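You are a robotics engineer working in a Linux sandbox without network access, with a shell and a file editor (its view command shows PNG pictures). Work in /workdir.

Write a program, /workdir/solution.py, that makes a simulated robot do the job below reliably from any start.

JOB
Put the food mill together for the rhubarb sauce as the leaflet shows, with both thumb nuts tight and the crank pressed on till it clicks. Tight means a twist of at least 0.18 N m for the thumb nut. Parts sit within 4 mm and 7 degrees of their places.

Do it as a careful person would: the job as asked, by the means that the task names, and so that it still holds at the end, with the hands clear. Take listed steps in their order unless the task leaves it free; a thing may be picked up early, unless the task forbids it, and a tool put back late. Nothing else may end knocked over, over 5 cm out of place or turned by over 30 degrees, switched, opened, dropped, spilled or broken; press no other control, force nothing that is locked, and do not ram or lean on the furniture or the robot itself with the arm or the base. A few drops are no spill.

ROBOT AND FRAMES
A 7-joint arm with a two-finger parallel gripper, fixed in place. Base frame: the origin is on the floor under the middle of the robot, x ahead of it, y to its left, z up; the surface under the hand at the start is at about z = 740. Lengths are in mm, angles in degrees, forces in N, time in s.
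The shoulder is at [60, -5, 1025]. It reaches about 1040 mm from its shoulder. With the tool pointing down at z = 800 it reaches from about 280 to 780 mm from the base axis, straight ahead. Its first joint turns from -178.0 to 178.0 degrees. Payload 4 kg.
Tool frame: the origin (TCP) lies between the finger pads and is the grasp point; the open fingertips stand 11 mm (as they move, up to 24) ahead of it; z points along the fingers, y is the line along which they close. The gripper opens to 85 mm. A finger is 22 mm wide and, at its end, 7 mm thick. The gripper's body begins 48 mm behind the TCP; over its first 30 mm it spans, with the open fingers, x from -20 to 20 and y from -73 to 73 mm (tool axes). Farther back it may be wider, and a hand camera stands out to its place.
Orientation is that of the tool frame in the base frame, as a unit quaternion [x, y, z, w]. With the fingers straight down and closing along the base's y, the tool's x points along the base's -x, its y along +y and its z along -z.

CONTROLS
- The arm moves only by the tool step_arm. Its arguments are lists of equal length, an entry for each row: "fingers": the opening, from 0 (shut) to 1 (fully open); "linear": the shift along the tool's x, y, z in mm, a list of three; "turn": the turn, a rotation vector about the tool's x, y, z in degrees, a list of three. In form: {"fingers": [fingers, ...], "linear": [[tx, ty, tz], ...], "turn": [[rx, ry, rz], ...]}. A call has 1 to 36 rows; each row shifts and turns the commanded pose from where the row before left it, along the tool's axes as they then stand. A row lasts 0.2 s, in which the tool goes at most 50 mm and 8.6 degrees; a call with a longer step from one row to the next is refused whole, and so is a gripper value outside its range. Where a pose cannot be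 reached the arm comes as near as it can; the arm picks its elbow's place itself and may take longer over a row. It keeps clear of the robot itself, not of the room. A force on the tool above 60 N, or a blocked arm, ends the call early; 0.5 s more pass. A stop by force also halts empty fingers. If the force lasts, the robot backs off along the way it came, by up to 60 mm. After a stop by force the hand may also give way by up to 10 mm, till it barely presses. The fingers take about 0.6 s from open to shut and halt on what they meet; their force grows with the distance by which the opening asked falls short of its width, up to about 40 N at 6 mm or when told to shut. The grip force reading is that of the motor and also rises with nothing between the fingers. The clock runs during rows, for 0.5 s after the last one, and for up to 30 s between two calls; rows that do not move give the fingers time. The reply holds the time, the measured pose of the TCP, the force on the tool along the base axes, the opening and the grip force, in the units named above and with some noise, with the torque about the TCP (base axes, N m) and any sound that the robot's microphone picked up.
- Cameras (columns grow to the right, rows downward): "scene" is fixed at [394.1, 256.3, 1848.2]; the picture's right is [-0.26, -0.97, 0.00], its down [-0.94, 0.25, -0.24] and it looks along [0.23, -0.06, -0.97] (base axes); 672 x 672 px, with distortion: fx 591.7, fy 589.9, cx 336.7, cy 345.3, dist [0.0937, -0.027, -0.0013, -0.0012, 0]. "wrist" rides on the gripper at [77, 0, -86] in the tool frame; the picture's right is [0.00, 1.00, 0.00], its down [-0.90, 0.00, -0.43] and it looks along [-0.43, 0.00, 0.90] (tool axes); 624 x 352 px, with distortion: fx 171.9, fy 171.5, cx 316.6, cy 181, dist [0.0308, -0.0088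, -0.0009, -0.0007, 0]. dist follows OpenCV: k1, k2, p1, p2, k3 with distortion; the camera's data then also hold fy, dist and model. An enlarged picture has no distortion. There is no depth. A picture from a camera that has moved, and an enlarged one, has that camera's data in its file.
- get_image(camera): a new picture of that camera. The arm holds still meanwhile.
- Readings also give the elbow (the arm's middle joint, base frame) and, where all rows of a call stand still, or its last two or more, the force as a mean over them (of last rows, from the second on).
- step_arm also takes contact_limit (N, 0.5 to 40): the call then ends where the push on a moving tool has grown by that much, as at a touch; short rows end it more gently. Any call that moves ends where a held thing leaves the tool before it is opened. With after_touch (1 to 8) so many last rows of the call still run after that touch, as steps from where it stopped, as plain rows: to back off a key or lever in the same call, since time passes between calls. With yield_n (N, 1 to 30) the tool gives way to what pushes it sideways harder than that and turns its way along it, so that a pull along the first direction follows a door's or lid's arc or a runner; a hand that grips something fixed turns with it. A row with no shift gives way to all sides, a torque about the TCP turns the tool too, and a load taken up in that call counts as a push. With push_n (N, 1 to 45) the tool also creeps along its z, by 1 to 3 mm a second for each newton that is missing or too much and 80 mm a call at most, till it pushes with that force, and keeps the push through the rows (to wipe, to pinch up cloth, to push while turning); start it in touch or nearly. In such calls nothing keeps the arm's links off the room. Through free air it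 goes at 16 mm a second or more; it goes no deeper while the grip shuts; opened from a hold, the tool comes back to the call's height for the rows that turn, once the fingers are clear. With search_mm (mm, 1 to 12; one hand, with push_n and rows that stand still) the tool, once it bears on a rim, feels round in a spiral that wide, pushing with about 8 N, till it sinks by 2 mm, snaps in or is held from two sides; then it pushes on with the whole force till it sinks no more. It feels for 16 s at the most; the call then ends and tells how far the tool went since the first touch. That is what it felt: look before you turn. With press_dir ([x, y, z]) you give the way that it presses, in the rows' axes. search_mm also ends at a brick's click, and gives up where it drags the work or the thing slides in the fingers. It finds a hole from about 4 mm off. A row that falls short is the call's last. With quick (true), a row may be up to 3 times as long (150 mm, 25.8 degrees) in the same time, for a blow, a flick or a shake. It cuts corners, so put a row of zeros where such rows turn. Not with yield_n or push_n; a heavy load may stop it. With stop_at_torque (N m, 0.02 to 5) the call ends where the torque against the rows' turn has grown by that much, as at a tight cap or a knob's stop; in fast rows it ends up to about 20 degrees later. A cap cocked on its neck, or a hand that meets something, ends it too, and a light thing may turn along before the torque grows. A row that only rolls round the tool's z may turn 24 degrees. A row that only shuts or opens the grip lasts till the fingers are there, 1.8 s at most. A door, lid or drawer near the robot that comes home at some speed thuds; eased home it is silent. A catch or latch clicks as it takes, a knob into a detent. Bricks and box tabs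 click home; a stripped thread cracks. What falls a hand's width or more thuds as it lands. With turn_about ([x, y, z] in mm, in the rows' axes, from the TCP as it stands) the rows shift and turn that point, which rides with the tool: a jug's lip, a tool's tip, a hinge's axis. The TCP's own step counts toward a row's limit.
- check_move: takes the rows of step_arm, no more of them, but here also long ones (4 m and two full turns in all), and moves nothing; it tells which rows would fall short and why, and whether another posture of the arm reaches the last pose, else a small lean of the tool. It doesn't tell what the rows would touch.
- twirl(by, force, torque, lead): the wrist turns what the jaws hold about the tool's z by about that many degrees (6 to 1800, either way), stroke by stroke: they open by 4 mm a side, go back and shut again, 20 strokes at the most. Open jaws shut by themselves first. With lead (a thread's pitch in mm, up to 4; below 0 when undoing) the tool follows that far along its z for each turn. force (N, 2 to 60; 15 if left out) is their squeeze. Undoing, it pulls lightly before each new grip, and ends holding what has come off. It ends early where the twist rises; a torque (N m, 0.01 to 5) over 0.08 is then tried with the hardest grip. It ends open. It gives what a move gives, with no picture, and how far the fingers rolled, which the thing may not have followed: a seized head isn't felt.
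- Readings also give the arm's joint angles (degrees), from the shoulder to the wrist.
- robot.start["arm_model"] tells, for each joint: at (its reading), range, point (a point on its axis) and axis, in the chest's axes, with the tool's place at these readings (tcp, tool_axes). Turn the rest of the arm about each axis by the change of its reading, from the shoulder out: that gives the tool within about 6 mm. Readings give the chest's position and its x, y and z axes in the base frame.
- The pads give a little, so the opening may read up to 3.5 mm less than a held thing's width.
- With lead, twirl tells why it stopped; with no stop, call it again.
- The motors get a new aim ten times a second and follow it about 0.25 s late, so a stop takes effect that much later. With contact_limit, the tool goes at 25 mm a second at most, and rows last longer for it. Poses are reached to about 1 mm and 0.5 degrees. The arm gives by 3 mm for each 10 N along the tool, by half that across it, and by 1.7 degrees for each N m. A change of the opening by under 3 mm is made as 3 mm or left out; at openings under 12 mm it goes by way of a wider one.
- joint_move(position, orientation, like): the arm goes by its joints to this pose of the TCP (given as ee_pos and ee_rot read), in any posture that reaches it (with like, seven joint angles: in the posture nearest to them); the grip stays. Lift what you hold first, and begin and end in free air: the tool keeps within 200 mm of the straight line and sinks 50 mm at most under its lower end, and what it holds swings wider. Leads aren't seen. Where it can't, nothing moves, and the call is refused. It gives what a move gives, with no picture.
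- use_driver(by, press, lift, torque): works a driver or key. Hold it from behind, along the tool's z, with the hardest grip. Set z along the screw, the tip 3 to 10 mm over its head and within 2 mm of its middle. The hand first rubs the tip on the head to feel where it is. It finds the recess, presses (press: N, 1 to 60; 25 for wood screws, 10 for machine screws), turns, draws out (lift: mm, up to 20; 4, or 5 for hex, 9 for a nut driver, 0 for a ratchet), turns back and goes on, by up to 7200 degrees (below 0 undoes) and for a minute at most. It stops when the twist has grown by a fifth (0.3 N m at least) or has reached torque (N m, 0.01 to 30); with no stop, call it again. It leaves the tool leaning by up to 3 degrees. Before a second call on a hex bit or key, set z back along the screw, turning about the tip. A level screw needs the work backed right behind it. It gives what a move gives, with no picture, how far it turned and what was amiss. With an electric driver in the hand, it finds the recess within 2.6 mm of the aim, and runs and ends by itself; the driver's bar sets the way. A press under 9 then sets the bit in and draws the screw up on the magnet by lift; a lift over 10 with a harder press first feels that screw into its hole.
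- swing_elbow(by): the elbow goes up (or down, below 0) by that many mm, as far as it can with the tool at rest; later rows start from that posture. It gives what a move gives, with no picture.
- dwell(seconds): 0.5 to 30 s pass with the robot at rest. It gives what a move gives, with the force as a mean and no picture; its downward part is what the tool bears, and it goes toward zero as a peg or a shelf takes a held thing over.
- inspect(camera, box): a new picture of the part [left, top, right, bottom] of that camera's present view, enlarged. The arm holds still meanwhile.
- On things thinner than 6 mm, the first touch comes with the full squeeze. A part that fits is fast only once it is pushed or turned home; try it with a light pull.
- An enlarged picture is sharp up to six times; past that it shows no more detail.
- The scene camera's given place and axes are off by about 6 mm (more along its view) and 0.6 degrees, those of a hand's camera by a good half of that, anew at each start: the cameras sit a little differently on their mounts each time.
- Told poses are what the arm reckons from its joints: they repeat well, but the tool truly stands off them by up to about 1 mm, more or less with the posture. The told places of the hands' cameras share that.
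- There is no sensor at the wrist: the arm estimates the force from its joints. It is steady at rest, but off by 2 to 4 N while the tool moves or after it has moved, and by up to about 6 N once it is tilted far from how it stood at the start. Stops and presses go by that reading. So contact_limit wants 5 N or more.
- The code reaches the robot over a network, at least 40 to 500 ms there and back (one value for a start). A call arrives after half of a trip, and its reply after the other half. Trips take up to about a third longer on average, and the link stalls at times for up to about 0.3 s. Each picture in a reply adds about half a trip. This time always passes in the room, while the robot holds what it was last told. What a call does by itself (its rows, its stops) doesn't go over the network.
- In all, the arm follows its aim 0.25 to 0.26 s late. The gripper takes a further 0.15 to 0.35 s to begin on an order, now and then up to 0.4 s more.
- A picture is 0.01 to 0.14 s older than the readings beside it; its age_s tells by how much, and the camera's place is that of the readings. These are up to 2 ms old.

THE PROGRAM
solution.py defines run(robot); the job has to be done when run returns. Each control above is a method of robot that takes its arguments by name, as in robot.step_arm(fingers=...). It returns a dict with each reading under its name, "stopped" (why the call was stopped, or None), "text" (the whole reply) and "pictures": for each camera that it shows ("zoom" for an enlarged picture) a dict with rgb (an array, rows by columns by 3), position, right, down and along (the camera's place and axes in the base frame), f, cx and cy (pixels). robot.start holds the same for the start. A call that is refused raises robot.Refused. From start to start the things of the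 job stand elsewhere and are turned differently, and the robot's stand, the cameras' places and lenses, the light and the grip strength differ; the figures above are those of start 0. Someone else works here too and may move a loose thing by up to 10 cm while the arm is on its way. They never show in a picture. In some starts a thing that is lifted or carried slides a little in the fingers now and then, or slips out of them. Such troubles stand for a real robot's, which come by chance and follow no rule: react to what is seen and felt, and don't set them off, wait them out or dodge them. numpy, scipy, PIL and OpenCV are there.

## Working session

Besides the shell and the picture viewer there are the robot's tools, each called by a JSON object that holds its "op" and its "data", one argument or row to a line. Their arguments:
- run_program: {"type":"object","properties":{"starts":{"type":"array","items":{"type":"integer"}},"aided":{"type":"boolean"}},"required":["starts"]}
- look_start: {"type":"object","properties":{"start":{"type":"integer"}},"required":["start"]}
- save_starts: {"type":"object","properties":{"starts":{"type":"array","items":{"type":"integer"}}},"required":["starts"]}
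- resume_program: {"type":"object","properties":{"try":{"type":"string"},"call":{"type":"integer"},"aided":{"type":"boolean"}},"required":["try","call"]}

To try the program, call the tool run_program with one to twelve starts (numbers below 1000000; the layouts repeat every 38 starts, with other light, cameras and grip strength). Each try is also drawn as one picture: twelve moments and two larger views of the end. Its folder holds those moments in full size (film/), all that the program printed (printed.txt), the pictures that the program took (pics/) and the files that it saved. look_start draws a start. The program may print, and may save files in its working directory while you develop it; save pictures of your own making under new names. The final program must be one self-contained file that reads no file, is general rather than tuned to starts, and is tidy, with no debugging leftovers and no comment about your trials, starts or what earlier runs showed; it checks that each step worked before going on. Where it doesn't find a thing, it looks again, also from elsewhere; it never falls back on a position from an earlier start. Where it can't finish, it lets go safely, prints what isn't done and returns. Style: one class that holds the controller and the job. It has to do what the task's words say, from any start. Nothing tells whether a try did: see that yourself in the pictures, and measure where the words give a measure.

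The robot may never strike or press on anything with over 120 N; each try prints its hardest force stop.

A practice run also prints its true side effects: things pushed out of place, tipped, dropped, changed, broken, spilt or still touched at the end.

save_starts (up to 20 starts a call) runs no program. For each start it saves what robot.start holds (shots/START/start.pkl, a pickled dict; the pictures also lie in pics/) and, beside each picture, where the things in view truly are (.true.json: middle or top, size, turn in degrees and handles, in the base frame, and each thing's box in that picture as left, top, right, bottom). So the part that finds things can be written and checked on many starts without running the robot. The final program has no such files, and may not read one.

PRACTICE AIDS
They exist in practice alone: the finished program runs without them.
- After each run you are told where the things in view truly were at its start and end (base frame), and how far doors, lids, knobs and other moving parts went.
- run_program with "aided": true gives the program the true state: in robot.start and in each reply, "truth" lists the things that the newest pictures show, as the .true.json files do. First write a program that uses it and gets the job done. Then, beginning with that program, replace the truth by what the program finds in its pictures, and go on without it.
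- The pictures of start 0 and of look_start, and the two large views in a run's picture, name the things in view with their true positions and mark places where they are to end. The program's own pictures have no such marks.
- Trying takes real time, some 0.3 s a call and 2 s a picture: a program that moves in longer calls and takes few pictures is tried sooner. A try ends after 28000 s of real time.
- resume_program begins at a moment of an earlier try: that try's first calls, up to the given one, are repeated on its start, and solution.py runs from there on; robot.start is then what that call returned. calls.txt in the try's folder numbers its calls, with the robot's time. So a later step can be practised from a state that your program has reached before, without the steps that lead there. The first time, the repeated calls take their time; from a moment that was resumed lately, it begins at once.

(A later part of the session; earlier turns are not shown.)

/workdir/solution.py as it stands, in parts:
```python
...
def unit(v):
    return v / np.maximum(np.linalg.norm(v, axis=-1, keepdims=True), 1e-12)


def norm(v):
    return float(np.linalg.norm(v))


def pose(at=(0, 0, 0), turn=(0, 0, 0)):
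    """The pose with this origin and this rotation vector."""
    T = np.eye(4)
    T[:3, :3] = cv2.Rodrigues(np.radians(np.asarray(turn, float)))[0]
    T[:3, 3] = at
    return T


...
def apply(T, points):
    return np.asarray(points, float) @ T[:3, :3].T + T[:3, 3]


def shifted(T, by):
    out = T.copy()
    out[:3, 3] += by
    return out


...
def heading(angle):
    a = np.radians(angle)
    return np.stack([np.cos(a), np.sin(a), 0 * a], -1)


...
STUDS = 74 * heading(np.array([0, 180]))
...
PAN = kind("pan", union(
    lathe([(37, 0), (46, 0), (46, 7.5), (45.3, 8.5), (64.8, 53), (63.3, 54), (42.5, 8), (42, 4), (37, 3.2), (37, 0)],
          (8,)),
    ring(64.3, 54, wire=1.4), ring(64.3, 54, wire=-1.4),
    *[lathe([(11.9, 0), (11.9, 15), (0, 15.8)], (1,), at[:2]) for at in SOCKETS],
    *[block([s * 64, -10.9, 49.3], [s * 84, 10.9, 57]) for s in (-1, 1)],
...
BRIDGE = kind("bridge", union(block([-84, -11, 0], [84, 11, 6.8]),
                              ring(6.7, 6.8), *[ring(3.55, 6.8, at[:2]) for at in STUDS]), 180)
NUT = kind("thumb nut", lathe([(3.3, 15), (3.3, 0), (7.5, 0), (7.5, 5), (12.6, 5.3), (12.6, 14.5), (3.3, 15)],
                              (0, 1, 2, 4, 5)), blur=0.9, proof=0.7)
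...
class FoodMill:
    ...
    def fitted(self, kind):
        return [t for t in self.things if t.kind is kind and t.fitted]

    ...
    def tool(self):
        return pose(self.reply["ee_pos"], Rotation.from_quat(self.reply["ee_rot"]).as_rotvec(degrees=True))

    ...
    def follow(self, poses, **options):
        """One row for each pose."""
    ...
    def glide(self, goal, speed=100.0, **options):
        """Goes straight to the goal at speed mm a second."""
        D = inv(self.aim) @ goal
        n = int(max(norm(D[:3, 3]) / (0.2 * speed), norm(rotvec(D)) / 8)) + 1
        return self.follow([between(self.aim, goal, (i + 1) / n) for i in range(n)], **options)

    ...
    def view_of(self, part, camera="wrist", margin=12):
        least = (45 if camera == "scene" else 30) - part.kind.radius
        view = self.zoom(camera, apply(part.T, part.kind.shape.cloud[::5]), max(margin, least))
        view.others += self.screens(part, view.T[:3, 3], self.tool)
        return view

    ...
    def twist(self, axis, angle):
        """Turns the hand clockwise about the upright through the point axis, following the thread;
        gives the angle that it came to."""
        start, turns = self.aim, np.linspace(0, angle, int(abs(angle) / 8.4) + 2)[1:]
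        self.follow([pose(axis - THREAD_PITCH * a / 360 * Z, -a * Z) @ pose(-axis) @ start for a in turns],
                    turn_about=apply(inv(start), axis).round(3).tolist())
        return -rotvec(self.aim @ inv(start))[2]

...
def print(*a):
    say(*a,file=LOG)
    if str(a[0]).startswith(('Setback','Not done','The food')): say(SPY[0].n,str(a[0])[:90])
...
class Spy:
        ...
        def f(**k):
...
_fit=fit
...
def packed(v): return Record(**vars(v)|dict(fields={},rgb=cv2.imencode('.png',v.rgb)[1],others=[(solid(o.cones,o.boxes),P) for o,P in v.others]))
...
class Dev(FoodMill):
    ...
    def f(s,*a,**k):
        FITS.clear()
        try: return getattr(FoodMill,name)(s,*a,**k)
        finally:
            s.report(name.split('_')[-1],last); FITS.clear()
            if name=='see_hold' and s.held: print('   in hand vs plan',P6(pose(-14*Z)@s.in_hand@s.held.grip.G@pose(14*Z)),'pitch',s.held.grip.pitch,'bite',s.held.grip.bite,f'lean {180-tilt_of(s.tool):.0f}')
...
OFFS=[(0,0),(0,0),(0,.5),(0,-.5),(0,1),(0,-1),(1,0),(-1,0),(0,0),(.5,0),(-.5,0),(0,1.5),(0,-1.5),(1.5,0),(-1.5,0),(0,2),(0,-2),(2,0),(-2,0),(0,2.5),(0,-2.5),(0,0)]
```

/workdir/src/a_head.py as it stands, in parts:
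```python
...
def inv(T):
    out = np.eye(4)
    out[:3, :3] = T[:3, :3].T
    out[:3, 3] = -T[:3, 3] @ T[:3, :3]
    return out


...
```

```bash
cd /workdir && cat src/c_parts.py && cat dev/exp_catch.py && cat dev/tail.py && cat build.sh
```

```text
# ---------------------------------------------------------------- the hand and the parts

SOCKETS = 70 * heading(np.array([90, 210, 330]))
STUDS = 74 * heading(np.array([0, 180]))
HOLDERS = np.array([[x, -100, 8] for x in (-110, -60, -10)])
SIEVE_HOLES = np.concatenate([r * heading(np.linspace(0, 360, int(np.pi * r / 2), endpoint=False)) + 3 * Z
                              for r in range(13, 38, 4)])


def fingertip(opening):
    """How far the fingertips stand ahead of the TCP."""
    return np.sqrt(57.15 ** 2 - (opening / 2 - 5.4) ** 2) - 32.9


@functools.cache
def hand(opening):
    """The gripper, without the box of its camera, in the tool's frame."""
    def link(a, b, width, thickness, side):
        a, b = np.array([0, side * a[0], a[1]]), np.array([0, side * b[0], b[1]])
        return block([-width, -thickness, -4], [width, thickness, norm(b - a) + 5], frame(a, Y, b - a), False, 60)

    tip, y = fingertip(opening), opening / 2
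    knuckle = (56 + 0.16 * y, -66 - 0.55 * y)
    pieces = [block([-11, s * y, tip - 38], [11, s * (y + 7), tip], edges=False, grain=60) for s in (-1, 1)]
    for s in (-1, 1):
        pieces += [link((y + 5, tip - 12), (y + 9, tip - 38), 8, 5, s),
                   link((y + 8, tip - 44), (y + 25, tip - 51), 14, 6.5, s),
                   link((12.7, -77), (y + 7.5, tip - 46), 19, 6, s),
                   link(knuckle, (y + 25, tip - 51), 14, 6.5, s), link((30, -84), knuckle, 10, 8, s)]
    body = [([-20, -30, -80], [20, 30, -48]), ([-42, -44, -300], [42, 44, -70]),
            ([-60, -22, -132], [-38, 22, -85]), ([40, -47, -165], [85, 47, -133])]
    return union(*pieces, *[block(*corners, edges=False, grain=60) for corners in body])


PADS = pose(14 * Z)
CAMERA_BOX = block([40, -26, -122], [100, 26, -74], edges=False, grain=60)
WIDE_BERTH = lathe([(45, TABLE), (45, TABLE + 100), (0, TABLE + 100)], grain=10).cloud


def board(*extras):
    edges = [line([-140, s * 135, 8], [140, s * 135, 8]) for s in (-1, 1)]
    edges += [line([s * 155, -120, 8], [s * 155, 120, 8]) for s in (-1, 1)]
    return union(block([-155, -135, 4], [155, 135, 8], edges=False, grain=4.5), *edges, *extras)


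def leaflet():
    face = pose(8 * Z, 30 * Y)
    rules = [[[0, y, 0], [0, y, 266]] for y in (-209, -202, -101, 0, 101, 202, 209)]
    rules += [[[0, -202, z], [0, 202, z]] for z in (0, 92.5, 180, 266, 297)]
    return union(block([1, -210, 0], [4, 210, 297], face, False, 9), *[line(*apply(face, ends)) for ends in rules])


def blade(start):
    angles, rise = start + np.linspace(0, 100, 9), np.linspace(3.7, 19.8, 9)[:, None] * Z
    outer, inner = 38 * heading(angles) + rise, 11 * heading(angles) + rise
    pieces = [line(p, q) for p, q in zip([inner[0], *outer], [*outer, inner[-1]])]
    for p, q in zip(outer, outer[1:]):
        T = frame((p + q) / 2, q - p, np.cross((p + q) * [1, 1, 0], q - p))
        pieces.append(block([-27, -3, -2.8], [-0.5, 3, -1.5], T, edges=False))
    return union(*pieces)


def dot(size):
    return cv2.getStructuringElement(cv2.MORPH_ELLIPSE, (size, size))


def log_colours(rgb):
    return np.moveaxis(np.log(cv2.GaussianBlur(rgb, (0, 0), 0.8).astype(np.float32) + 6), 2, 0)


def goldness(rgb, gaps=15):
    """Brass against wood and board, with the gaps between a spring's coils closed."""
    r, g, b = log_colours(rgb)
    gold = np.clip(np.minimum(g - b - 0.15, 2.3 * g - 1.3 * r - b), 0.25, 0.6) - 0.25
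    return 3 * cv2.morphologyEx(gold, cv2.MORPH_CLOSE, dot(gaps))


def kind(name, shape, period=0, tint=None, blur=0.7, proof=0.58):
    """period is the turn about z after which the part looks the same, 0 for a round one; proof is the share
    of its contour that has to lie within blur of an edge for the part to count as seen."""
    middle = (shape.cloud.min(0) + shape.cloud.max(0)) / 2 * (1 if name == "crank" else Z)
    return Record(name=name, shape=shape, period=period, tint=tint, blur=blur, proof=proof, middle=middle,
                  radius=np.linalg.norm(shape.cloud - middle, axis=1).max())


STAND = kind("stand", union(
    lathe([(86, 0), (86, 9), (84.5, 10), (35.5, 10), (35.5, 14), (32.5, 13.5), (32.3, 10), (0, 10)], (1, 4, 5)),
    *[lathe([(11.8, 10), (11.8, 29.2), (9, 30), (7.2, 28.3), (7.2, 10)], (1, 3), at[:2]) for at in SOCKETS]), 120)
BOWL = kind("bowl", lathe([(0, 0), (29, 0), (29, 6.5), (46.3, 19), (52, 44.8), (50, 46), (48.1, 45), (42.8, 20),
                           (25, 4.6), (0, 4.6)], (1, 4, 6)))
LEG = kind("leg", lathe([(0, 0), (5.2, 0), (7, 1.8), (7, 83.2), (5.2, 85), (0, 85)], (1, 2, 3, 4)))
PAN = kind("pan", union(
    lathe([(37, 0), (46, 0), (46, 7.5), (45.3, 8.5), (64.8, 53), (63.3, 54), (42.5, 8), (42, 4), (37, 3.2), (37, 0)],
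          (8,)),
    ring(64.3, 54, wire=1.4), ring(64.3, 54, wire=-1.4),
    *[lathe([(11.9, 0), (11.9, 15), (0, 15.8)], (1,), at[:2]) for at in SOCKETS],
    *[block([s * 64, -10.9, 49.3], [s * 84, 10.9, 57]) for s in (-1, 1)],
    *[lathe([(3, 57), (3, 70.8), (1.8, 72), (0, 72)], (2,), at[:2]) for at in STUDS]), 360)
DISC = kind("sieve disc", lathe([(0, 0), (41, 0), (41, 2.9), (6, 3), (6, 21.4), (4.4, 23), (0, 23)], (2, 4, 5)))
PADDLE = kind("paddle", union(
    lathe([(0, 0), (11, 0), (11, 27.4), (6, 28), (6, 89.4), (4.5, 91), (0, 91)], (1, 2, 3, 4, 5)),
    blade(0), blade(180)), 180)
SPRING = kind("spring", union(lathe([(0, 0.6), (9, 0.6), (9, 21.4), (0, 21.4)]),
                              *[ring(7.8, z, wire=w) for z in (1.4, 20.6) for w in (-1.3, 1.3)]),
              tint=goldness, blur=1, proof=0.46)
BRIDGE = kind("bridge", union(block([-84, -11, 0], [84, 11, 6.8]),
                              ring(6.7, 6.8), *[ring(3.55, 6.8, at[:2]) for at in STUDS]), 180)
NUT = kind("thumb nut", lathe([(3.3, 15), (3.3, 0), (7.5, 0), (7.5, 5), (12.6, 5.3), (12.6, 14.5), (3.3, 15)],
                              (0, 1, 2, 4, 5)), blur=0.9, proof=0.7)
CRANK = kind("crank", union(
    lathe([(6.2, 12), (6.2, 1.5), (7.7, 0), (10.9, 0.3), (10.9, 17), (10, 18), (0, 18)], (1, 3, 4)),
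    block([9, -6, 0], [51.6, 6, 4.5]),
    lathe([(5.8, 4.5), (7.6, 11.5), (10.8, 19.4), (10.7, 27.8), (9.4, 31.1), (5, 33), (0, 33)], (0, 4), (44, 0))), 360)
PARTS_BOARD = kind("parts board", board(
    *[lathe([(6, 8), (6, 19), (0, 20)], (1,), at) for at in ((-85, 70), (-105, -15))],
    *[block([100, y - 4, 8], [140, y + 4, 16], edges=False) for y in (-50, 50)]), 360, blur=1.5)
PAN_BOARD = kind("pan board", board(
    *[lathe([(11.6, 8), (11.6, 22), (8, 22)], (1,), at[:2]) for at in HOLDERS]), 360, blur=1.5)
LEAFLET = kind("leaflet", leaflet(), 360, blur=2.5)

INVENTORY = [(PAN, 1), (BOWL, 1), (DISC, 1), (BRIDGE, 1), (PADDLE, 1), (LEG, 3), (CRANK, 1), (SPRING, 1), (NUT, 2)]


def step(kind, base, at, clear, entry, yaws=range(0, 360, 15)):
    """A part goes to the point at of the part base.  From clear above that it is free of the mill;
    at entry above it the close fit begins."""
    return Record(kind=kind, base=base, at=at, clear=clear, entry=entry, yaws=yaws)


STEPS = [step(BOWL, STAND, 12 * Z, 12, 3),
         *[step(LEG, STAND, at + 12 * Z, 18, 18) for at in SOCKETS],
         step(PAN, STAND, 85 * Z, 12, 12, (0, 120, 240)),
         step(DISC, PAN, 4 * Z, 50, 6),
         step(PADDLE, DISC, 3 * Z, 48, 20, (0, 180)),
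         step(SPRING, PADDLE, 28 * Z, 63, 63),
         step(BRIDGE, PAN, 57 * Z, 41, 41, (0, 180)),
         *[step(NUT, PAN, at + 71 * Z, 4, 1) for at in STUDS],
         step(CRANK, PADDLE, 80 * Z, 11, 11, (0, 180))]
THREAD_PITCH, THREAD_TURNS = 1.0, 6
ACROSS_FLATS = 24.25  # the widest opening at which a thumb nut sits firm in the fingers
ASKEW = 18  # a thumb nut that is tilted more is stood up before it is fitted
SHORT_STROKE = 45  # strokes up to this angle are made with the hardest grip
SEATED, TIGHT = 0.1, 0.3  # N m; the job asks for 0.18
class Done(Exception): pass
def stud_now(s,first=False):
    b=s.fitted(BRIDGE)[0]; nut=s.tool@s.in_hand
    v=s.view_of(b); v.doubt=.01
    tn=min([t for t in s.robot.truth if 'nut' in t['name']],key=lambda t:norm(nut[:3,3]-t['centre'])); tb=[t for t in s.robot.truth if 'bridge' in t['name']][0]
    T=pose([*tb['centre'][:2],b.T[2,3]],tb['yaw']*Z); ts=min(apply(T,STUDS),key=lambda p:norm(p-nut[:3,3]))
    T,sh=_fit(BRIDGE,T,[v],(.5,.5,.1,.001,.001,.4),(1.2,.8))
    st=min(apply(T,STUDS),key=lambda p:norm(p-nut[:3,3]))
    N,sn=_fit(NUT,shifted(nut,tn['centre']-apply(nut,NUT.middle)),[v],(.5,.5,.3,1,1,1),(1.2,.8,.5))
    rel=(s.tool[:3,:3].T@((tn['centre']-ts)*[1,1,0]))[:2].round(1)
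    return st,N[:3,3],f"z{tn['centre'][2]:.0f} t{tn['tilt']} bt{tb['tilt']}"
def one(s,T): s.follow([T])
def _cs(s,seat):
    R=s.tool[:3,:3]; f=lambda v:str((R.T@(v*[1,1,0]))[:2].round(1))
    for dx,dy in OFFS:
        s.glide(shifted(seat,6*Z),20)
        st,nut,tr=stud_now(s); z0=s.tool[2,3]
        base=shifted(seat,((s.tool-seat)[:3,3]+st-nut)*[1,1,0]+R@[dx,dy,0]); ih=nut-s.tool[:3,3]
        s.glide(shifted(base,3.6*Z),10); seq=[]; F=[]
        for h in np.arange(3.2,-2.5,-.4):
            one(s,shifted(base,h*Z)); F.append(s.reply['contact_force'][2]); z=(s.tool-seat)[2,3]; seq.append(f'{z:.1f}/{F[-1]-F[0]:.0f}')
            if z-h>1.3: break
        off=s.tool[:3,3]+ih-st
        st1,nut1,tr1=stud_now(s)
        h+=.6
        s.follow([shifted(base,h*Z)]*2); s.glide(shifted(base,h*Z+R@[0,2.5*(1 if dy>=0 else -1),0]),5)
        st2,nut2,tr2=stud_now(s)
        s.glide(shifted(base,h*Z),5)
        print('@E',(dx,dy),tr,f'h{z0-seat[2,3]:.1f}','off',f(off),' '.join(seq[-7:]),'| stud',f(st1-st),'rel',f(nut1-st1),tr1,'| stud',f(st2-st),'rel',f(nut2-st2),tr2)
    raise Done
Dev.catch_stud=_cs
_run=run
def run(robot):
    try: _run(robot)
    except Done: pass


# ======== dev harness
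import pickle,time,os,sys
np.set_printoptions(suppress=True,precision=2,linewidth=200)
KINDS={k.name:k for k in (STAND,BOWL,LEG,PAN,DISC,PADDLE,SPRING,BRIDGE,NUT,CRANK,PARTS_BOARD,PAN_BOARD,LEAFLET)}
T0=time.time(); EXTRA=True
say=print
LOG=open('log.txt','w',buffering=1)
def print(*a):
    say(*a,file=LOG)
    if str(a[0]).startswith(('Setback','Not done','The food')): say(SPY[0].n,str(a[0])[:90])
def P6(T): return np.r_[T[:3,3],rotvec(T)]
SPY=[]
class Spy:
    def __init__(s,r): s.r=r; s.n=0; s.start=r.start; s.Refused=r.Refused; s.truth=[]; s.known=[]; s.see(r.start); SPY.append(s)
    def see(s,o):
        if not o.get('truth'): return
        s.truth=o['truth']
        for t in s.truth:
            if all(k['name']!=t['name'] or norm(np.subtract(k['centre'],t['centre']))>6 for k in s.known):
                if s.n and norm(np.subtract(t['centre'],s.pos))>75: print(f'  ~{s.n} truth new',t['name'],t['centre'],t['yaw'],t['tilt'])
                s.known.append(t)
    def __getattr__(s,name):
        def f(**k):
            fr=sys._getframe(1)
            while fr.f_code.co_name in('follow','glide'): fr=fr.f_back
            try: o=getattr(s.r,name)(**k)
            except s.Refused as e: print('  #REFUSED',name,e,np.round(k.get('like',0))); raise
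            s.n+=1; s.pos=o.get('ee_pos',vars(s).get('pos',[0,0,0]))
            if name=='inspect': s.see(o)
            elif 'ft_torque' in o: s.tq=vars(s).get('tq',[])[-20:]+[(name[0],o['ft_torque'][2],o['ee_rot'])]
            if name not in('inspect','dwell','get_image','check_move') or 'heard' in o['text']:
                ex=[l[:70] for l in o['text'].split('\n') if not l.startswith(('clock','ee_','contact_f','ft_t','width','gripper_f','joint','elbow','chest','mean f'))]
                print(f"  #{s.n} {fr.f_code.co_name} t{o.get('clock',0):.0f} p{o.get('ee_pos')} F{o.get('contact_force')} w{o.get('width')} g{o.get('gripper_force')} q{[round(a) for a in o.get('joint angles',[])]}".replace(', ',','),*[f'{a[:4]}={b}' for a,b in k.items() if not isinstance(b,list)],*ex)
            return o
        return f
_fit=fit
FITS=[]
def fit(kind,T,views,*a,**k):
    r=_fit(kind,T,views,*a,**k)
    if sys._getframe(1).f_code.co_name!='recognise': FITS.append((kind,T,views,r)); del FITS[:-30]
    return r
def draw(v,kind,T):
    im=v.rgb[:,:,::-1].copy(); _,px,_=outline_in(v,kind.shape,T,v.others)
    for u in px: cv2.circle(im,(int(u[0]*8),int(u[1]*8)),5,(0,255,0),-1,cv2.LINE_AA,3)
    return im
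def packed(v): return Record(**vars(v)|dict(fields={},rgb=cv2.imencode('.png',v.rgb)[1],others=[(solid(o.cones,o.boxes),P) for o,P in v.others]))
_calibrate=calibrate
def calibrate(views,T):
    pickle.dump(([(packed(v),P) for v,P in views],T),open(f'v/{SPY[0].n:04d}_cal.pkl','wb'))
    r=_calibrate(views,T); print('@ cal',r and {k:P6(v) for k,v in r.items()}); return r
class Dev(FoodMill):
    def __init__(s,robot,state=None):
        os.makedirs('v',exist_ok=True)
        if state: s.robot=Spy(robot); s.reply=robot.start; s.load_state('/workdir/runs/'+state)
        else: super().__init__(Spy(robot))
    def true(s,kind,T):
        tr=[t for t in s.robot.truth if t['name'].endswith(kind.name)]
        if not tr: return ''
        c=apply(T,kind.middle+(9*Y if kind is PAN else 0)); t=min(tr,key=lambda t:norm(c-t['centre']))
        return f" err {(c-t['centre']).round(1)} ttilt {t['tilt']} tyaw {t['yaw']:.0f}"
    def report(s,tag,last=False):
        if not FITS: return
        kind,T0_,views,(T,share)=FITS[-1] if last else max(FITS,key=lambda f:f[3][1])
        print(f'@{s.robot.n} {tag} {kind.name} share {share:.2f} at',apply(T,kind.middle).round(1),f'tilt {tilt_of(T):.1f} yaw {bearing(T[:3,0]):.1f} moved',np.round(mismatch(kind,T,FITS[0][1]),1),s.true(kind,T))
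        for i,v in enumerate(views[:2]): cv2.imwrite(f'v/{s.robot.n:04d}_{tag}_{kind.name.split()[-1]}{i}.jpg',draw(v,kind,T))
        pickle.dump((kind.name,FITS[0][1],T,s.tool,[packed(v) for v in views],s.robot.truth),open(f'v/{s.robot.n:04d}_{tag}.pkl','wb'))
    def save(s,tag):
        d={k:v for k,v in vars(s).items() if k not in('robot','things','held')}
        d['things']=[Record(**vars(t)|dict(kind=t.kind.name,views=[],step=[i for i,x in enumerate(STEPS) if x is getattr(t,'step',0)])) for t in s.things]; d['held']=[i for i,t in enumerate(s.things) if t is s.held]; d['refuted']=[]
        pickle.dump(d,open(f'state_{s.robot.n}.pkl','wb')); print(f'== {tag} call {s.robot.n} rt {time.time()-T0:.0f} cpu {time.process_time():.0f}')
    def load_state(s,f):
        d=pickle.load(open(f,'rb')); vars(s).update(d); s.shunned=[]; s.robot.n=int(f.split('_')[-1][:-4]); s.robot.pos=s.reply['ee_pos']
        for t in s.things: t.kind=KINDS[t.kind]; t.step=STEPS[t.step[0]] if t.step else None
        s.held=s.things[d['held'][0]] if d['held'] else None
    def do_step(s,step):
        s.save('begin %d %s'%([x is step for x in STEPS].index(True),step.kind.name)); super().do_step(step)
    def tiles(s,camera):
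        t=list(super().tiles(camera)); pickle.dump([packed(v) for v in t],open(f'v/{s.robot.n:04d}_tiles.pkl','wb')); return t
    def survey(s,*a):
        super().survey(*a); FITS.clear()
        print(f'@{s.robot.n} survey',*[f"{t.kind.name.split()[-1]} {t.merit:.2f} {apply(t.T,t.kind.middle)[:2].round().astype(int)} t{tilt_of(t.T):.0f};" for t in s.things if not t.fitted or t.kind is STAND])
    def rise(s):
        if sys._getframe(1).f_code.co_name=='take': s.report('pre',True); FITS.clear()
        super().rise()
    def stroke(s,nut,start,angle):
        s.robot.tq=[]
        r=super().stroke(nut,start,angle); tr=''; raw=' '.join(f"{t:.2f}" for n,t,q in s.robot.tq[-4:])
        if r>.1 and s.robot.truth:
            s.robot.inspect(camera='wrist',box=[200,100,420,300]); tr=[(t['centre'],t['yaw']) for t in s.robot.truth if 'bridge' in t['name'] or 'nut' in t['name'] and norm(nut.T[:3,3]-t['centre'])<30]
        print(f'@{s.robot.n} stroke {angle:.0f} total {nut.turned:.0f} took {r:.2f} lean {180-tilt_of(start):.0f}',tr,raw); return r
def _wrap(name,last):
    def f(s,*a,**k):
        FITS.clear()
        try: return getattr(FoodMill,name)(s,*a,**k)
        finally:
            s.report(name.split('_')[-1],last); FITS.clear()
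            if name=='see_hold' and s.held: print('   in hand vs plan',P6(pose(-14*Z)@s.in_hand@s.held.grip.G@pose(14*Z)),'pitch',s.held.grip.pitch,'bite',s.held.grip.bite,f'lean {180-tilt_of(s.tool):.0f}')
    setattr(Dev,name,f)
for _n,_l in (('measure',0),('see_hold',0),('check_mill',0),('stud_astray',0),('take',1)): _wrap(_n,_l)
def run(robot):
    if not RESUME: return Dev(robot).assemble()
    m=Dev(robot,RESUME[0])
    for st in STEPS[RESUME[1]:RESUME[2]]:
        if not m.persist(m.do_step,st): break
#!/bin/bash
# usage: build.sh [state first last]
cd /workdir; cat src/*.py dev/tail.py > solution.py
if [ -n "$1" ]; then echo "RESUME=('$1',$2,$3)" >> solution.py; else echo "RESUME=None" >> solution.py; fi
python -m py_compile solution.py
```

```bash
cd /workdir && cat dev/helix2.py && python dev/helix2.py 033 all | cut -c1-220; grep "^@E" runs/035*/log.txt | cut -c1-260
```

```text
exec(open('/workdir/dev/lib.py').read())
import re
for f in sorted(glob.glob(f'runs/{sys.argv[1]}_start*/log.txt')):
    L=open(f).read().split('\n')
    for i,l in enumerate(L):
        if 'hold thumb nut' in l and ' insert ' in L[i+2] and 'catch_stud' in L[i+4]:
            n=int(l.split()[0][1:]); _,_,T,tool,_,truth=pickle.load(open(f[:-7]+f'v/{n:04d}_hold.pkl','rb'))
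            c=apply(T,NUT.middle); tn=[t for t in truth if 'nut' in t['name'] and norm(c-t['centre'])<9]
            z=tn[0]['centre'][2] if tn else c[2]
            j=i+3; seq=[]
            while 'catch_stud' in L[j] or ' insert ' in L[j] or L[j].startswith(('@','  ~','   in')):
                m=re.search(r' p\[(.*?)\] F\[(.*?)\]',L[j]); j+=1
                if m: seq.append((float(m[1].split(',')[2])-tool[2,3]+z-903,float(m[2].split(',')[2])))
            ok='twist' in L[j] and not any('Setback' in x for x in L[j:j+25])
            if len(sys.argv)>2 or not ok or seq[-1][0]>1.3:
                print(f[6:8],f[14:-8],n,f'e{c[2]-z:.1f}',' '.join(f'{a:.1f}/{b-seq[0][1]:.0f}' for a,b in seq).replace('/-0','/0'),'' if ok else 'FAIL')
33 100 487 e-0.8 4.8/0 4.0/2 2.8/2 0.8/-1 1.5/1 1.0/2 0.8/3 0.6/5 0.7/5 
33 100 676 e0.1 4.1/0 3.9/0 2.8/-2 1.5/-1 1.4/2 1.4/2 1.4/2 
33 117 557 e-0.2 5.4/0 4.4/0 3.4/0 2.2/-1 0.9/-1 0.9/0 0.8/2 0.8/4 1.0/6 
33 117 760 e-0.3 4.8/0 4.8/-2 4.0/0 2.7/-1 1.1/-3 0.7/-1 0.3/0 0.3/3 0.5/2 
33 118 514 e0.0 4.5/0 3.8/2 3.3/1 1.8/0 1.1/0 0.7/2 0.6/4 0.6/4 0.6/5 
33 118 666 e0.4 5.1/0 3.7/3 3.0/1 2.9/3 2.7/6 2.8/3 
33 120 484 e-1.0 5.7/0 5.5/-1 3.9/-2 3.2/-1 2.6/-2 1.0/-3 0.8/-2 0.8/0 0.7/2 0.7/2 
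33 120 646 e-0.0 4.7/0 3.7/0 3.4/-1 2.3/-2 1.2/0 1.2/2 1.1/2 1.0/4 1.1/4 FAIL
33 120 755 e-0.7 5.2/0 4.8/0 4.2/0 3.2/0 1.8/0 1.5/0 1.4/3 1.2/3 1.1/5 1.2/5 
33 121 533 e1.0 5.2/0 4.4/-1 3.6/-2 2.2/1 0.9/-2 0.4/-1 0.0/0 0.0/1 -0.2/1 
33 121 691 e0.7 4.9/0 4.3/-1 3.8/0 3.0/-2 3.1/1 2.9/1 2.2/3 1.6/4 1.3/6 0.8/4 0.1/4 -0.3/5 -0.2/5 
33 122 478 e0.7 4.4/0 4.4/0 3.5/-1 2.0/-2 1.8/-1 0.1/-1 FAIL
33 122 532 e-1.3 5.8/0 6.0/0 5.0/-1 4.6/0 4.2/-1 3.1/0 1.1/-5 2.3/-1 1.5/-1 2.1/-1 
33 122 703 e-0.1 5.4/0 4.7/-1 4.0/-1 2.4/-1 1.6/-3 0.8/0 0.9/2 0.9/5 0.7/3 
33 123 529 e-0.1 4.9/0 4.1/-1 2.9/0 2.9/-1 2.2/-1 1.8/3 1.7/6 1.5/7 1.4/7 FAIL
33 123 588 e0.8 4.1/0 3.9/-2 2.7/-2 2.1/-1 1.5/0 1.2/3 1.1/3 1.2/2 FAIL
33 123 641 e0.4 5.0/0 3.6/-1 3.4/-2 1.1/-5 0.7/-2 0.2/-2 0.2/1 0.1/2 0.1/2 
33 123 796 e-0.3 5.8/0 4.4/-1 3.4/0 2.4/-1 2.5/-2 1.3/-2 0.2/0 0.1/3 0.1/4 -0.1/4 
33 124 527 e-0.7 5.9/0 5.6/-3 5.1/-4 4.0/-4 2.9/-3 2.6/-3 1.5/-3 1.1/-2 0.2/-2 0.3/1 0.2/0 0.2/0 
33 124 693 e0.6 4.4/0 3.6/-1 2.6/-1 1.0/-1 0.9/-1 0.8/1 0.7/2 0.7/2 0.6/4 0.5/4 
33 125 487 e-1.1 6.6/0 4.9/-2 4.1/-2 2.9/-1 1.3/-4 1.5/-1 0.6/-2 0.5/-1 0.4/2 0.4/2 
33 125 693 e-0.2 5.2/0 4.4/0 4.2/-1 2.9/-2 2.9/-1 1.6/-3 1.1/0 1.0/3 0.8/3 0.8/2 
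33 126 488 e0.6 3.8/0 3.0/-1 3.0/-2 0.5/-4 0.0/-5 1.1/-2 0.3/-2 0.2/0 0.2/1 0.2/1 
33 126 644 e0.2 3.7/0 3.1/-1 3.1/0 1.3/-2 1.0/-1 0.9/2 0.7/2 
33 127 665 e0.6 4.8/0 3.9/-1 3.4/-2 0.8/-2 1.1/-1 0.6/-1 0.6/1 0.6/4 0.6/3 
33 127 869 e-0.6 6.0/0 5.4/-1 3.4/-2 2.7/-2 1.8/-1 1.5/-1 0.2/-1 0.2/1 0.1/3 0.4/2 
33 128 578 e-0.2 5.1/0 4.9/0 3.5/-1 2.3/-1 2.2/-1 0.7/-1 FAIL
33 128 628 e-0.8 5.6/0 4.9/0 3.8/1 3.7/1 2.8/1 1.2/2 1.2/2 1.1/4 1.0/3 
33 128 785 e-0.3 5.4/0 4.8/-1 3.7/-1 2.6/-1 1.2/-2 1.1/-1 1.1/2 1.0/2 
@E (0, 0) z909 t0 bt0 h5.3 off [ 0.6 -0.3] 0.3/1 -0.8/2 -0.8/2 -0.8/4 -0.8/4 -0.8/4 -0.9/6 | stud [0.3 0. ] rel [-0.2 -0.5] z903 t0 bt0 | stud [0.1 1.9] rel [-0.1 -0.5] z903 t0 bt0
@E (0, 0) z910 t1 bt0 h6.4 off [ 0.7 -0.3] 0.5/0 -0.8/1 -0.8/1 -0.9/3 -0.9/3 -0.9/3 -0.9/5 | stud [0.5 0.2] rel [-0.1 -0.4] z903 t0 bt0 | stud [-0.1  1.9] rel [ 0.3 -0.5] z904 t0 bt0
@E (0, 0.5) z910 t2 bt0 h5.9 off [-0.1  0.2] -0.4/-2 -0.4/-2 -0.5/-2 -0.5/1 -0.6/1 -0.6/1 -0.6/3 | stud [ 0.9 -0.8] rel [-0.9  1.4] z903 t0 bt0 | stud [1.1 0.8] rel [-1.  1.] z903 t0 bt0
@E (0, -0.5) z910 t1 bt0 h5.8 off [ 0.1 -0.6] 0.0/-3 -0.1/-3 -0.1/-2 -0.2/-1 -0.2/1 -0.2/2 -0.2/2 | stud [ 0.3 -1.9] rel [-0.2  0.9] z904 t0 bt0 | stud [ 0.  -3.8] rel [-0.2  0.9] z904 t0 bt0
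@E (0, 1) z910 t1 bt0 h5.9 off [0.3 0.6] -0.3/-1 -0.3/-1 -0.3/-1 -0.5/2 -0.5/2 -0.5/2 -0.7/3 | stud [ 0.4 -0.5] rel [-0.7  0.5] z903 t0 bt0 | stud [0.4 1.1] rel [-0.7  0.7] z903 t0 bt0
@E (0, -1) z910 t1 bt0 h6.2 off [-0.  -1.8] 1.5/-1 1.6/-1 0.8/-1 0.8/-1 0.8/0 0.8/1 0.7/3 | stud [-0.2 -0.2] rel [ 0.2 -2.5] z904 t2 bt0 | stud [-0.  -0.8] rel [ 0.7 -2.8] z905 t1 bt0
@E (1, 0) z911 t1 bt0 h6.3 off [ 1.6 -0.8] 1.5/-1 1.6/-1 1.7/-1 1.1/1 1.1/1 1.1/3 1.1/3 | stud [ 0.1 -0.3] rel [ 1.2 -0.2] z904 t1 bt0 | stud [-0.2  1.8] rel [ 1.8 -0.7] z905 t1 bt0
@E (-1, 0) z910 t1 bt0 h6.3 off [-0.1 -0.4] 2.5/0 1.5/1 1.4/1 1.5/1 1.5/3 1.4/4 1.4/6 | stud [-2.3 -5.2] rel [2.4 4.7] z905 t1 bt0 | stud [-3.3 -3.3] rel [2.3 4.8] z905 t1 bt0
@E (0, 0) z907 t1 bt2 h4.1 off [ 0.7 -0.1] 2.2/-2 2.2/-2 1.4/-1 1.4/-1 1.4/1 1.4/1 1.4/2 | stud [-1.2 -0.6] rel [1.  0.4] z904 t2 bt0 | stud [-1.6  1. ] rel [ 1.8 -0.1] z905 t2 bt0
@E (0.5, 0) z909 t1 bt0 h5.9 off [-0.1 -0.1] 0.6/1 0.4/1 0.3/2 0.2/4 0.1/4 0.1/4 0.1/4 | stud [ 0.4 -0.4] rel [-0.8  0.6] z903 t0 bt0 | stud [1.2 0.9] rel [-0.8  1.1] z903 t0 bt0
@E (-0.5, 0) z910 t1 bt0 h6.5 off [-1.  -0.5] 0.5/-0 0.6/-0 0.6/-0 0.2/2 0.2/2 0.1/3 0.1/3 | stud [-0.5 -0.8] rel [-0.6  0.6] z903 t0 bt0 | stud [-0.1  0.4] rel [-0.8  1.2] z903 t0 bt0
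@E (0, 1.5) z910 t1 bt0 h6.3 off [0.  1.4] 1.6/1 0.3/-0 0.2/-0 0.2/0 0.1/2 0.1/3 0.1/3 | stud [0.9 0.3] rel [-0.8  0.9] z903 t0 bt0 | stud [0.8 2.2] rel [-0.7  0.9] z903 t0 bt0
@E (0, -1.5) z909 t1 bt0 h6.3 off [ 0.3 -1.7] 1.5/-0 1.5/-0 1.5/-0 1.2/1 1.2/2 1.2/2 1.2/4 | stud [ 0.3 -0.1] rel [ 0.1 -1.5] z904 t1 bt0 | stud [-0.1 -1.5] rel [ 0.7 -2.2] z905 t1 bt0
@E (1.5, 0) z909 t1 bt0 h5.7 off [ 1.7 -0.4] 2.5/1 1.5/2 1.6/2 1.6/2 1.5/3 1.5/4 1.5/6 | stud [-1.8 -1. ] rel [3.8 0.6] z905 t1 bt0 | stud [-2.2  1. ] rel [3.6 0.5] z905 t1 bt0
@E (-1.5, 0) z909 t1 bt0 h5.4 off [-1.5 -0.1] 1.8/-0 0.7/-1 0.7/-0 0.7/-1 0.6/2 0.6/2 0.6/4 | stud [-0.7 -1.1] rel [-0.9  0.8] z903 t0 bt0 | stud [-1.7  2. ] rel [ 0.1 -0.3] z903 t0 bt0
@E (0, 2) z909 t1 bt0 h6.0 off [-0.7  1.9] 1.1/-1 0.9/-1 0.1/0 0.1/0 0.1/0 0.1/2 0.1/2 | stud [-0.3  0.5] rel [0.4 1.4] z903 t0 bt0 | stud [1.  2.8] rel [-0.1  0.8] z903 t0 bt0
@E (0, -2) z909 t1 bt0 h5.6 off [-0.1 -2.1] 2.3/-1 1.5/-1 1.5/-1 1.5/-1 1.3/0 1.3/1 1.3/1 | stud [ 1.1 -0.2] rel [-1.1 -1.3] z904 t1 bt0 | stud [-0. -2.] rel [ 0.2 -1.9] z905 t1 bt0
@E (2, 0) z909 t1 bt0 h5.9 off [2.  0.9] 2.0/0 2.2/0 1.3/1 1.3/1 1.4/2 1.4/3 1.4/3 | stud [-0.6  0.5] rel [2.9 0.5] z905 t1 bt0 | stud [-0.9  1.4] rel [3.2 0.6] z905 t1 bt0
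@E (-2, 0) z910 t2 bt0 h6.1 off [-1.8  0. ] 0.6/-1 0.5/-1 0.0/-0 0.0/-0 0.0/2 0.0/2 -0.1/3 | stud [-2.4  1. ] rel [ 1.2 -0.5] z903 t0 bt0 | stud [-1.9  2.4] rel [ 0.3 -0.8] z903 t0 bt0
@E (0, 2.5) z910 t1 bt0 h5.9 off [0.2 2.4] 0.9/2 1.0/2 1.0/2 0.8/2 0.8/3 0.8/3 0.7/5 | stud [ 0.3 -0.6] rel [-0.8  3. ] z904 t1 bt0 | stud [0.2 1.7] rel [-0.5  1.7] z904 t1 bt0
@E (0, -2.5) z909 t1 bt0 h6.1 off [ 0.9 -2.6] 0.8/2 0.1/1 0.1/1 0.1/1 0.0/3 0.0/3 -0.1/5 | stud [-0.4 -2. ] rel [1. 0.] z903 t0 bt0 | stud [-1.5 -4. ] rel [ 1.9 -0.2] z904 t0 bt0
@E (0, 0) z909 t1 bt0 h5.8 off [-0.4 -0.2] 1.0/-2 1.0/-2 1.0/-1 0.9/1 0.9/1 0.8/3 0.8/3 | stud [2.5 0.4] rel [ 0.6 -0.4] z903 t0 bt0 | stud [3.  2.5] rel [ 0.7 -1.3] z903 t0 bt0
```

```bash
cd /workdir && cat > dev/exp_tug.py <<'EOF'
class Done(Exception): pass
SAVED=[]
def stud_now(s,tag=''):
    b=s.fitted(BRIDGE)[0]; nut=s.tool@s.in_hand; pan=s.fitted(PAN)[0]
    v=s.view_of(pan); v.doubt=.01
    tn=min([t for t in s.robot.truth if 'nut' in t['name']],key=lambda t:norm(nut[:3,3]-t['centre'])); tb=[t for t in s.robot.truth if 'bridge' in t['name']][0]
    T=pose([*tb['centre'][:2],b.T[2,3]],tb['yaw']*Z); ts=min(apply(T,STUDS),key=lambda p:norm(p-nut[:3,3]))
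    if tag: pickle.dump((packed(v),s.tool,s.in_hand,pan.T,b.T,s.robot.truth),open(f'v/tug_{tag}.pkl','wb'))
    T,sh=_fit(BRIDGE,T,[v],(.5,.5,.1,.001,.001,.4),(1.2,.8))
    st=min(apply(T,STUDS),key=lambda p:norm(p-nut[:3,3]))
    N,sn=_fit(NUT,shifted(nut,tn['centre']-apply(nut,NUT.middle)),[v],(.5,.5,.3,1,1,1),(1.2,.8,.5))
    return st,N[:3,3],f"z{tn['centre'][2]:.0f} t{tn['tilt']} bz{tb['centre'][2]:.0f} bt{tb['tilt']}"
def _cs(s,seat):
    R=s.tool[:3,:3]; f=lambda v:str((R.T@(v*[1,1,0]))[:2].round(1))
    for k,(mode,dx,dy) in enumerate(OFFS):
        s.glide(shifted(seat,7*Z),20)
        st,nut,tr=stud_now(s)
        if 'bt0' not in tr and 'bt1' not in tr: print('@E stuck',tr); raise Done
        base=shifted(seat,((s.tool-seat)[:3,3]+st-nut)*[1,1,0]+R@[dx,dy,0])
        s.glide(shifted(base,4.5*Z),10); seq=[]; F=[]
        for h in np.arange(4,-2.5,-.5):
            if mode=='H': s.follow([shifted(base,(h+.5-.5*a/360)*Z+heading(2*a)*.9+heading(a+180)*.6) for a in range(20,361,20)])
            else: s.follow([shifted(base,h*Z)])
            F.append(s.reply['contact_force'][2]); z=(s.tool-seat)[2,3]; seq.append(f'{z:.1f}/{F[-1]-F[0]:.0f}')
            if z-h>1.2 and F[-1]-F[0]>1.5: break
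        st1,nut1,tr1=stud_now(s,f'{k}a')
        axis=(s.aim@s.in_hand)[:3,3]; s.twist(axis,90)
        st2,nut2,tr2=stud_now(s,f'{k}b'); low=s.aim; F2=s.reply['contact_force'][2]; p2=s.tool[:3,3]
        s.glide(shifted(low,3*Z),10); s.glide(shifted(low,3*Z+3*unit(low[:3,0]*[1,1,0])),10)
        st3,nut3,tr3=stud_now(s,f'{k}c'); F3=s.reply['contact_force'][2]; p3=s.tool[:3,3]
        print('@E',k,mode,(dx,dy),tr[:7],' '.join(seq),'| stud',f(st1-st),'rel',f(nut1-st1),tr1,'| TW rel',f(nut2-st2),tr2,'| TUG',(p3-p2).round(1),f'dF{F3-F2:.0f}','rel',f(nut3-st3),tr3)
        s.glide(shifted(low,3*Z),10); s.glide(shifted(low,1.5*Z),10); s.twist(axis,-100); s.glide(shifted(s.aim,5*Z),10)
    raise Done
Dev.catch_stud=_cs
_run=run
def run(robot):
    try: _run(robot)
    except Done: pass
EOF
./build.sh 033_start121/state_661.pkl 10 11; cat dev/exp_tug.py >> solution.py; echo "OFFS=[('H',0,0),('S',0,0),('H',2,0),('S',2,0),('H',0,-2),('S',0,-2),('H',-2,0),('S',-2,0),('H',0,2),('S',0,2),('H',3,0),('S',3,0),('H',0,-3),('S',0,-3),('H',0,3),('S',0,3),('H',1,0),('H',0,-1),('H',0,0),('S',4.5,0)]" >> solution.py
```

```text
(no output)
```

{"op": "resume_program", "data": {
  "try": "033_start121",
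  "call": 661,
  "aided": true
}}

```text
start 121: the program ran to its end; ended at 1801 s after 473 calls; force stops 0; side effects: mill nut1 is still touched; picture: runs/036_start121/film.png
truly, at the start (base frame, mm): mill stand middle [526.0, 146.0, 755.0], turned 29.0 degrees; mill leg middle [489.0, 330.0, 790.0], turned 87.0 degrees; mill leg middle [539.0, 327.0, 790.0], turned 87.0 degrees; mill leg middle [589.0, 324.0, 790.0], turned 87.0 degrees; sauce bowl middle [506.0, 497.0, 771.0], turned -112.0 degrees; mill pan middle [695.0, 492.0, 784.0], turned 120.0 degrees; sieve disc middle [526.0, -245.0, 759.0], turned 32.0 degrees; mill paddle middle [483.0, -32.0, 794.0], turned -95.0 degrees; mill spring middle [551.0, -161.0, 759.0], turned 85.0 degrees; mill bridge middle [720.0, -120.0, 759.0], turned -90.0 degrees; thumb nut middle [448.0, -116.0, 755.0], turned -17.0 degrees; thumb nut middle [631.0, -164.0, 756.0], turned 87.0 degrees; mill crank middle [743.0, 18.0, 755.0], turned 136.0 degrees; mill parts board middle [600.0, -120.0, 750.0], turned -90.0 degrees
truly, at the end (base frame, mm): mill stand middle [526.0, 146.0, 755.0], turned 29.0 degrees; mill leg middle [492.0, 208.0, 794.0], turned -161.0 degrees; mill leg middle [489.0, 86.0, 794.0], turned -155.0 degrees; mill leg middle [596.0, 144.0, 794.0], turned -140.0 degrees; sauce bowl middle [528.0, 146.0, 775.0], turned 100.0 degrees; mill pan middle [520.0, 139.0, 861.0], turned 148.0 degrees; sieve disc middle [526.0, 146.0, 840.0], turned -60.0 degrees; mill paddle middle [526.0, 146.0, 878.0], turned 153.0 degrees; mill spring middle [527.0, 147.0, 871.0], turned -7.0 degrees; mill bridge middle [525.0, 146.0, 886.0], turned 149.0 degrees; thumb nut middle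 [462.0, 185.0, 897.0], turned -51.0 degrees; thumb nut middle [594.0, 125.0, 959.0], turned -149.0 degrees; mill crank middle [743.0, 18.0, 755.0], turned 136.0 degrees; mill parts board middle [600.0, -120.0, 750.0], turned -90.0 degrees; food mill leaflet middle [924.0, 105.0, 873.0], turned -89.0 degrees; mill pan board middle [605.0, 423.0, 751.0], turned -93.0 degrees
```

```bash
cd /workdir; grep "^@E" runs/036*/log.txt | sed 's/\/-0/\/0/g; s/  */ /g' | cut -c1-330
```

```text
@E 0 H (0, 0) z911 t0 4.0/0 3.9/1 4.0/2 4.5/2 | stud [-0.2 0. ] rel [ 0.1 -0.6] z908 t0 bz886 bt0 | TW rel [ 0.5 -0.1] z908 t0 bz886 bt0 | TUG [-0.3 -3. 2.9] dF-0 rel [0.4 3. ] z911 t0 bz886 bt0
@E 1 S (0, 0) z912 t0 6.5/0 5.4/0 5.5/0 4.5/0 4.6/0 3.4/-1 3.5/-1 2.4/-1 2.5/-1 1.6/-1 1.6/-1 -0.0/-1 -0.0/-1 | stud [ 0.2 -0.8] rel [ 0.6 -0.5] z904 t0 bz886 bt0 | TW rel [ 0. -0.1] z903 t0 bz886 bt0 | TUG [ 0.3 -2.9 2.2] dF-2 rel [-0. -2.8] z905 t1 bz888 bt1
@E 2 H (2, 0) z913 t0 6.8/0 6.3/2 | stud [-0. 0.1] rel [ 2.7 -1.9] z910 t0 bz886 bt0 | TW rel [ 2.8 -1.1] z910 t1 bz886 bt0 | TUG [ 0. -3.8 3.6] dF-1 rel [2.9 1.9] z913 t1 bz886 bt0
@E 3 S (2, 0) z915 t1 8.1/0 6.9/0 7.0/0 5.9/0 6.0/0 4.9/0 5.0/0 4.1/0 4.2/0 2.9/1 3.0/1 1.6/-2 2.1/1 | stud [-0.3 -1.4] rel [1.6 0.4] z906 t1 bz886 bt0 | TW rel [ 3.7 -0.7] z905 t2 bz886 bt0 | TUG [-0.4 -2.9 3. ] dF-1 rel [3.7 2.4] z908 t2 bz886 bt0
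@E 4 H (0, -2) z914 t2 8.1/0 8.6/-2 8.0/-1 8.1/-2 8.2/-2 8.1/-3 8.2/-2 7.7/-3 7.8/0 7.9/-2 7.8/-2 8.2/-2 8.0/-1 | stud [0. 0.2] rel [ 0.3 -5.3] z912 t2 bz886 bt0 | TW rel [ 1.4 -6.6] z914 t2 bz886 bt0 | TUG [ 0.2 -3.3 3.2] dF0 rel [ 1.7 -2.9] z917 t2 bz886 bt0
@E 5 S (0, -2) z923 t2 14.8/0 13.8/0 14.0/0 12.7/1 12.8/1 11.8/1 11.8/2 10.5/0 10.6/0 9.7/0 9.7/0 8.8/0 8.8/0 | stud [ 0. -0.2] rel [ 0.4 -5.9] z915 t2 bz886 bt0 | TW rel [ 0.6 -6.4] z914 t3 bz886 bt0 | TUG [ 0.7 -3.6 3. ] dF-1 rel [ 1.4 -3.1] z918 t2 bz886 bt0
@E 6 H (-2, 0) z924 t2 14.7/0 14.8/1 14.6/2 | stud [-0.4 0. ] rel [-1.2 -4.8] z921 t2 bz886 bt0 | TW rel [-0.6 -4.6] z921 t2 bz886 bt0 | TUG [-0.1 -2.9 3.6] dF-2 rel [-0.5 -2.5] z924 t2 bz886 bt0
@E 7 S (-2, 0) z925 t2 15.9/0 15.5/0 14.6/1 14.5/1 14.6/1 13.6/2 | stud [0.3 0.4] rel [-2.2 -4.7] z920 t2 bz886 bt0 | TW rel [-1.4 -5.4] z920 t2 bz886 bt0 | TUG [ 0.3 -4. 2.9] dF0 rel [-1.2 -1.9] z922 t2 bz886 bt0
@E 8 H (0, 2) z924 t2 16.4/0 16.5/-3 16.2/-1 16.4/-2 16.2/-4 16.4/-1 15.9/-3 16.2/-2 16.3/-2 16.2/-3 16.6/-3 16.4/-2 16.6/-3 | stud [ 0.1 -0.2] rel [ 0.6 -5. ] z923 t2 bz886 bt0 | TW rel [ 2.3 -5.9] z922 t3 bz886 bt0 | TUG [-0.2 -3.1 3.4] dF1 rel [ 2.3 -3.5] z926 t3 bz886 bt0
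@E 9 S (0, 2) z931 t2 21.9/0 22.0/0 21.2/0 21.1/0 20.3/0 20.3/0 19.2/0 19.2/0 18.1/0 18.0/0 18.1/0 16.9/0 17.0/0 | stud [0.4 0.3] rel [-0.4 -5.6] z923 t2 bz886 bt0 | TW rel [ 0.4 -5.4] z923 t2 bz886 bt0 | TUG [ 0.4 -3. 2.8] dF-0 rel [ 0.6 -2.7] z925 t2 bz886 bt0
@E 10 H (3, 0) z932 t2 22.4/0 22.4/-1 22.6/-2 22.4/-2 23.0/-1 22.7/-1 22.7/-1 22.5/-3 23.1/-2 22.6/0 22.4/-2 23.0/-2 22.7/-1 | stud [-0.1 0.1] rel [ 3.2 -8.8] z929 t2 bz886 bt0 | TW rel [ 4.2 -10.5] z929 t3 bz886 bt0 | TUG [-0.1 -3. 3.2] dF-1 rel [ 3.6 -7.7] z932 t3 bz886 bt0
@E 11 S (3, 0) z938 t2 29.4/0 28.3/1 28.3/1 27.4/2 | stud [-0.1 0.1] rel [ 2.8 -9.5] z933 t2 bz886 bt0 | TW rel [ 3.2 -9.8] z934 t2 bz886 bt0 | TUG [ 0.3 -3.3 2.5] dF-1 rel [ 3. -6.9] z936 t2 bz886 bt0
@E 12 H (0, -3) z939 t2 29.1/0 29.2/1 29.3/0 29.4/1 29.1/1 29.1/1 29.9/1 29.4/2 29.2/1 29.4/0 29.1/1 29.5/2 29.1/1 | stud [0.1 0.2] rel [ -0.3 -14.6] z935 t2 bz886 bt0 | TW rel [ 1.2 -15.5] z938 t2 bz886 bt0 | TUG [ 0.1 -2.8 3.5] dF-3 rel [ 1.2 -12.5] z941 t2 bz886 bt0
@E 13 S (0, -3) z947 t3 36.4/0 35.1/0 35.2/0 34.1/1 34.2/1 33.0/2 | stud [ 0.1 -0. ] rel [ -0.1 -14.7] z941 t3 bz886 bt0 | TW rel [ 0.3 -15.7] z941 t3 bz886 bt0 | TUG [-0.4 -2.8 3.1] dF0 rel [ 0.1 -12.9] z944 t3 bz886 bt0
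@E 14 H (0, 3) z947 t3 35.6/0 35.8/2 | stud [-0.3 -0.2] rel [ 0.9 -8.5] z944 t2 bz886 bt0 | TW rel [ 1.4 -9.8] z944 t3 bz886 bt0 | TUG [-0.1 -3.4 3.2] dF-1 rel [ 1.3 -6.7] z947 t3 bz886 bt0
@E 15 S (0, 3) z947 t3 36.7/0 35.8/-1 35.8/0 34.6/0 34.5/0 34.6/0 33.5/1 33.6/1 32.5/0 32.6/0 31.5/0 31.5/0 30.4/1 | stud [ 0.1 -0.1] rel [ 0.6 -9.4] z938 t3 bz886 bt0 | TW rel [ 0.4 -9.6] z938 t3 bz886 bt0 | TUG [-0.1 -2.7 3.3] dF-0 rel [ 0.5 -6.7] z942 t3 bz886 bt0
@E 16 H (1, 0) z950 t3 37.0/0 36.7/1 37.1/1 36.7/2 | stud [-0. -0.] rel [ 2. -13.7] z947 t2 bz886 bt0 | TW rel [ 2.1 -14.7] z947 t3 bz886 bt0 | TUG [-0.5 -3.1 2.8] dF1 rel [ 1.5 -10.7] z950 t3 bz886 bt0
@E 17 H (0, -1) z952 t2 39.0/0 39.1/0 39.0/1 39.1/0 39.3/0 39.0/-1 38.9/0 39.1/1 38.9/0 38.8/0 39.2/0 39.0/-1 39.0/-1 | stud [0.1 0.1] rel [ 0.8 -15.7] z949 t2 bz886 bt0 | TW rel [ 1.1 -16.8] z949 t2 bz886 bt0 | TUG [-0.7 -3. 2.8] dF0 rel [ 0.9 -13.8] z952 t2 bz886 bt0
@E 18 H (0, 0) z959 t3 45.4/0 45.3/1 45.4/-1 45.1/0 44.9/1 45.8/-1 45.7/2 | stud [ 0.1 -0.1] rel [ -0.2 -16.5] z955 t2 bz886 bt0 | TW rel [ 1. -17.7] z956 t3 bz886 bt0 | TUG [-0.2 -2.9 2.2] dF2 rel [ 0.9 -14.8] z958 t3 bz886 bt0
@E 19 S (4.5, 0) z961 t3 48.7/0 47.8/1 47.7/1 46.9/-1 46.8/-1 46.9/-1 45.5/-1 45.6/-1 44.7/0 44.8/0 43.7/0 43.7/0 42.5/1 | stud [0.2 0.4] rel [ 5.4 -17.1] z952 t3 bz886 bt0 | TW rel [ 5.2 -17.9] z952 t3 bz886 bt0 | TUG [-0.4 -3.1 3.3] dF-2 rel [ 5. -14.9] z956 t2 bz886 bt0
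```

```bash
cd /workdir && sed -n 700,706p runs/036_start121/calls.txt | cut -c1-400; cat > solution.py <<'EOF'
import numpy as np
from scipy.spatial.transform import Rotation as R
def run(robot):
    r=robot.start
    def go(tag,lin,turn,n=36,reps=1,**k):
        nonlocal r
        a=r
        for _ in range(reps): r=robot.step_arm(fingers=[1]*n,linear=[lin]*n,turn=[turn]*n,**k)
        A=R.from_quat(a['ee_rot'])
        print(tag,lin,turn,n*reps,k,'->',A.inv().apply(np.subtract(r['ee_pos'],a['ee_pos'])).round(1),(A.inv()*R.from_quat(r['ee_rot'])).as_rotvec(degrees=True).round(1))
    for v in (.02,.04,.06,.09,.14,-.16,-.24):
        go('z',[0,0,v],[0,0,0],reps=3)
    for v in (.04,.06,-.14):
        go('x',[v,0,0],[0,0,0],reps=3)
    for v in (.02,.04,.06,.14,-.16):
        go('r',[0,0,0],[0,0,v],reps=3)
    for v in (.04,.06,-.14):
        go('rx',[0,0,0],[v,0,0],reps=2)
    for p in (.4,1.4,2.6):
        go('ta',[0,0,0],[0,0,5],n=18,turn_about=[p,0,0]); go('back',[0,0,0],[0,0,-5],n=18)
    raise SystemExit
EOF
```

```text
700 1120.4 s step_arm
701 1120.5 s inspect
702 1123.4 s step_arm
703 1123.4 s inspect
704 1124.5 s step_arm
705 1125.5 s step_arm
706 1125.5 s inspect
```

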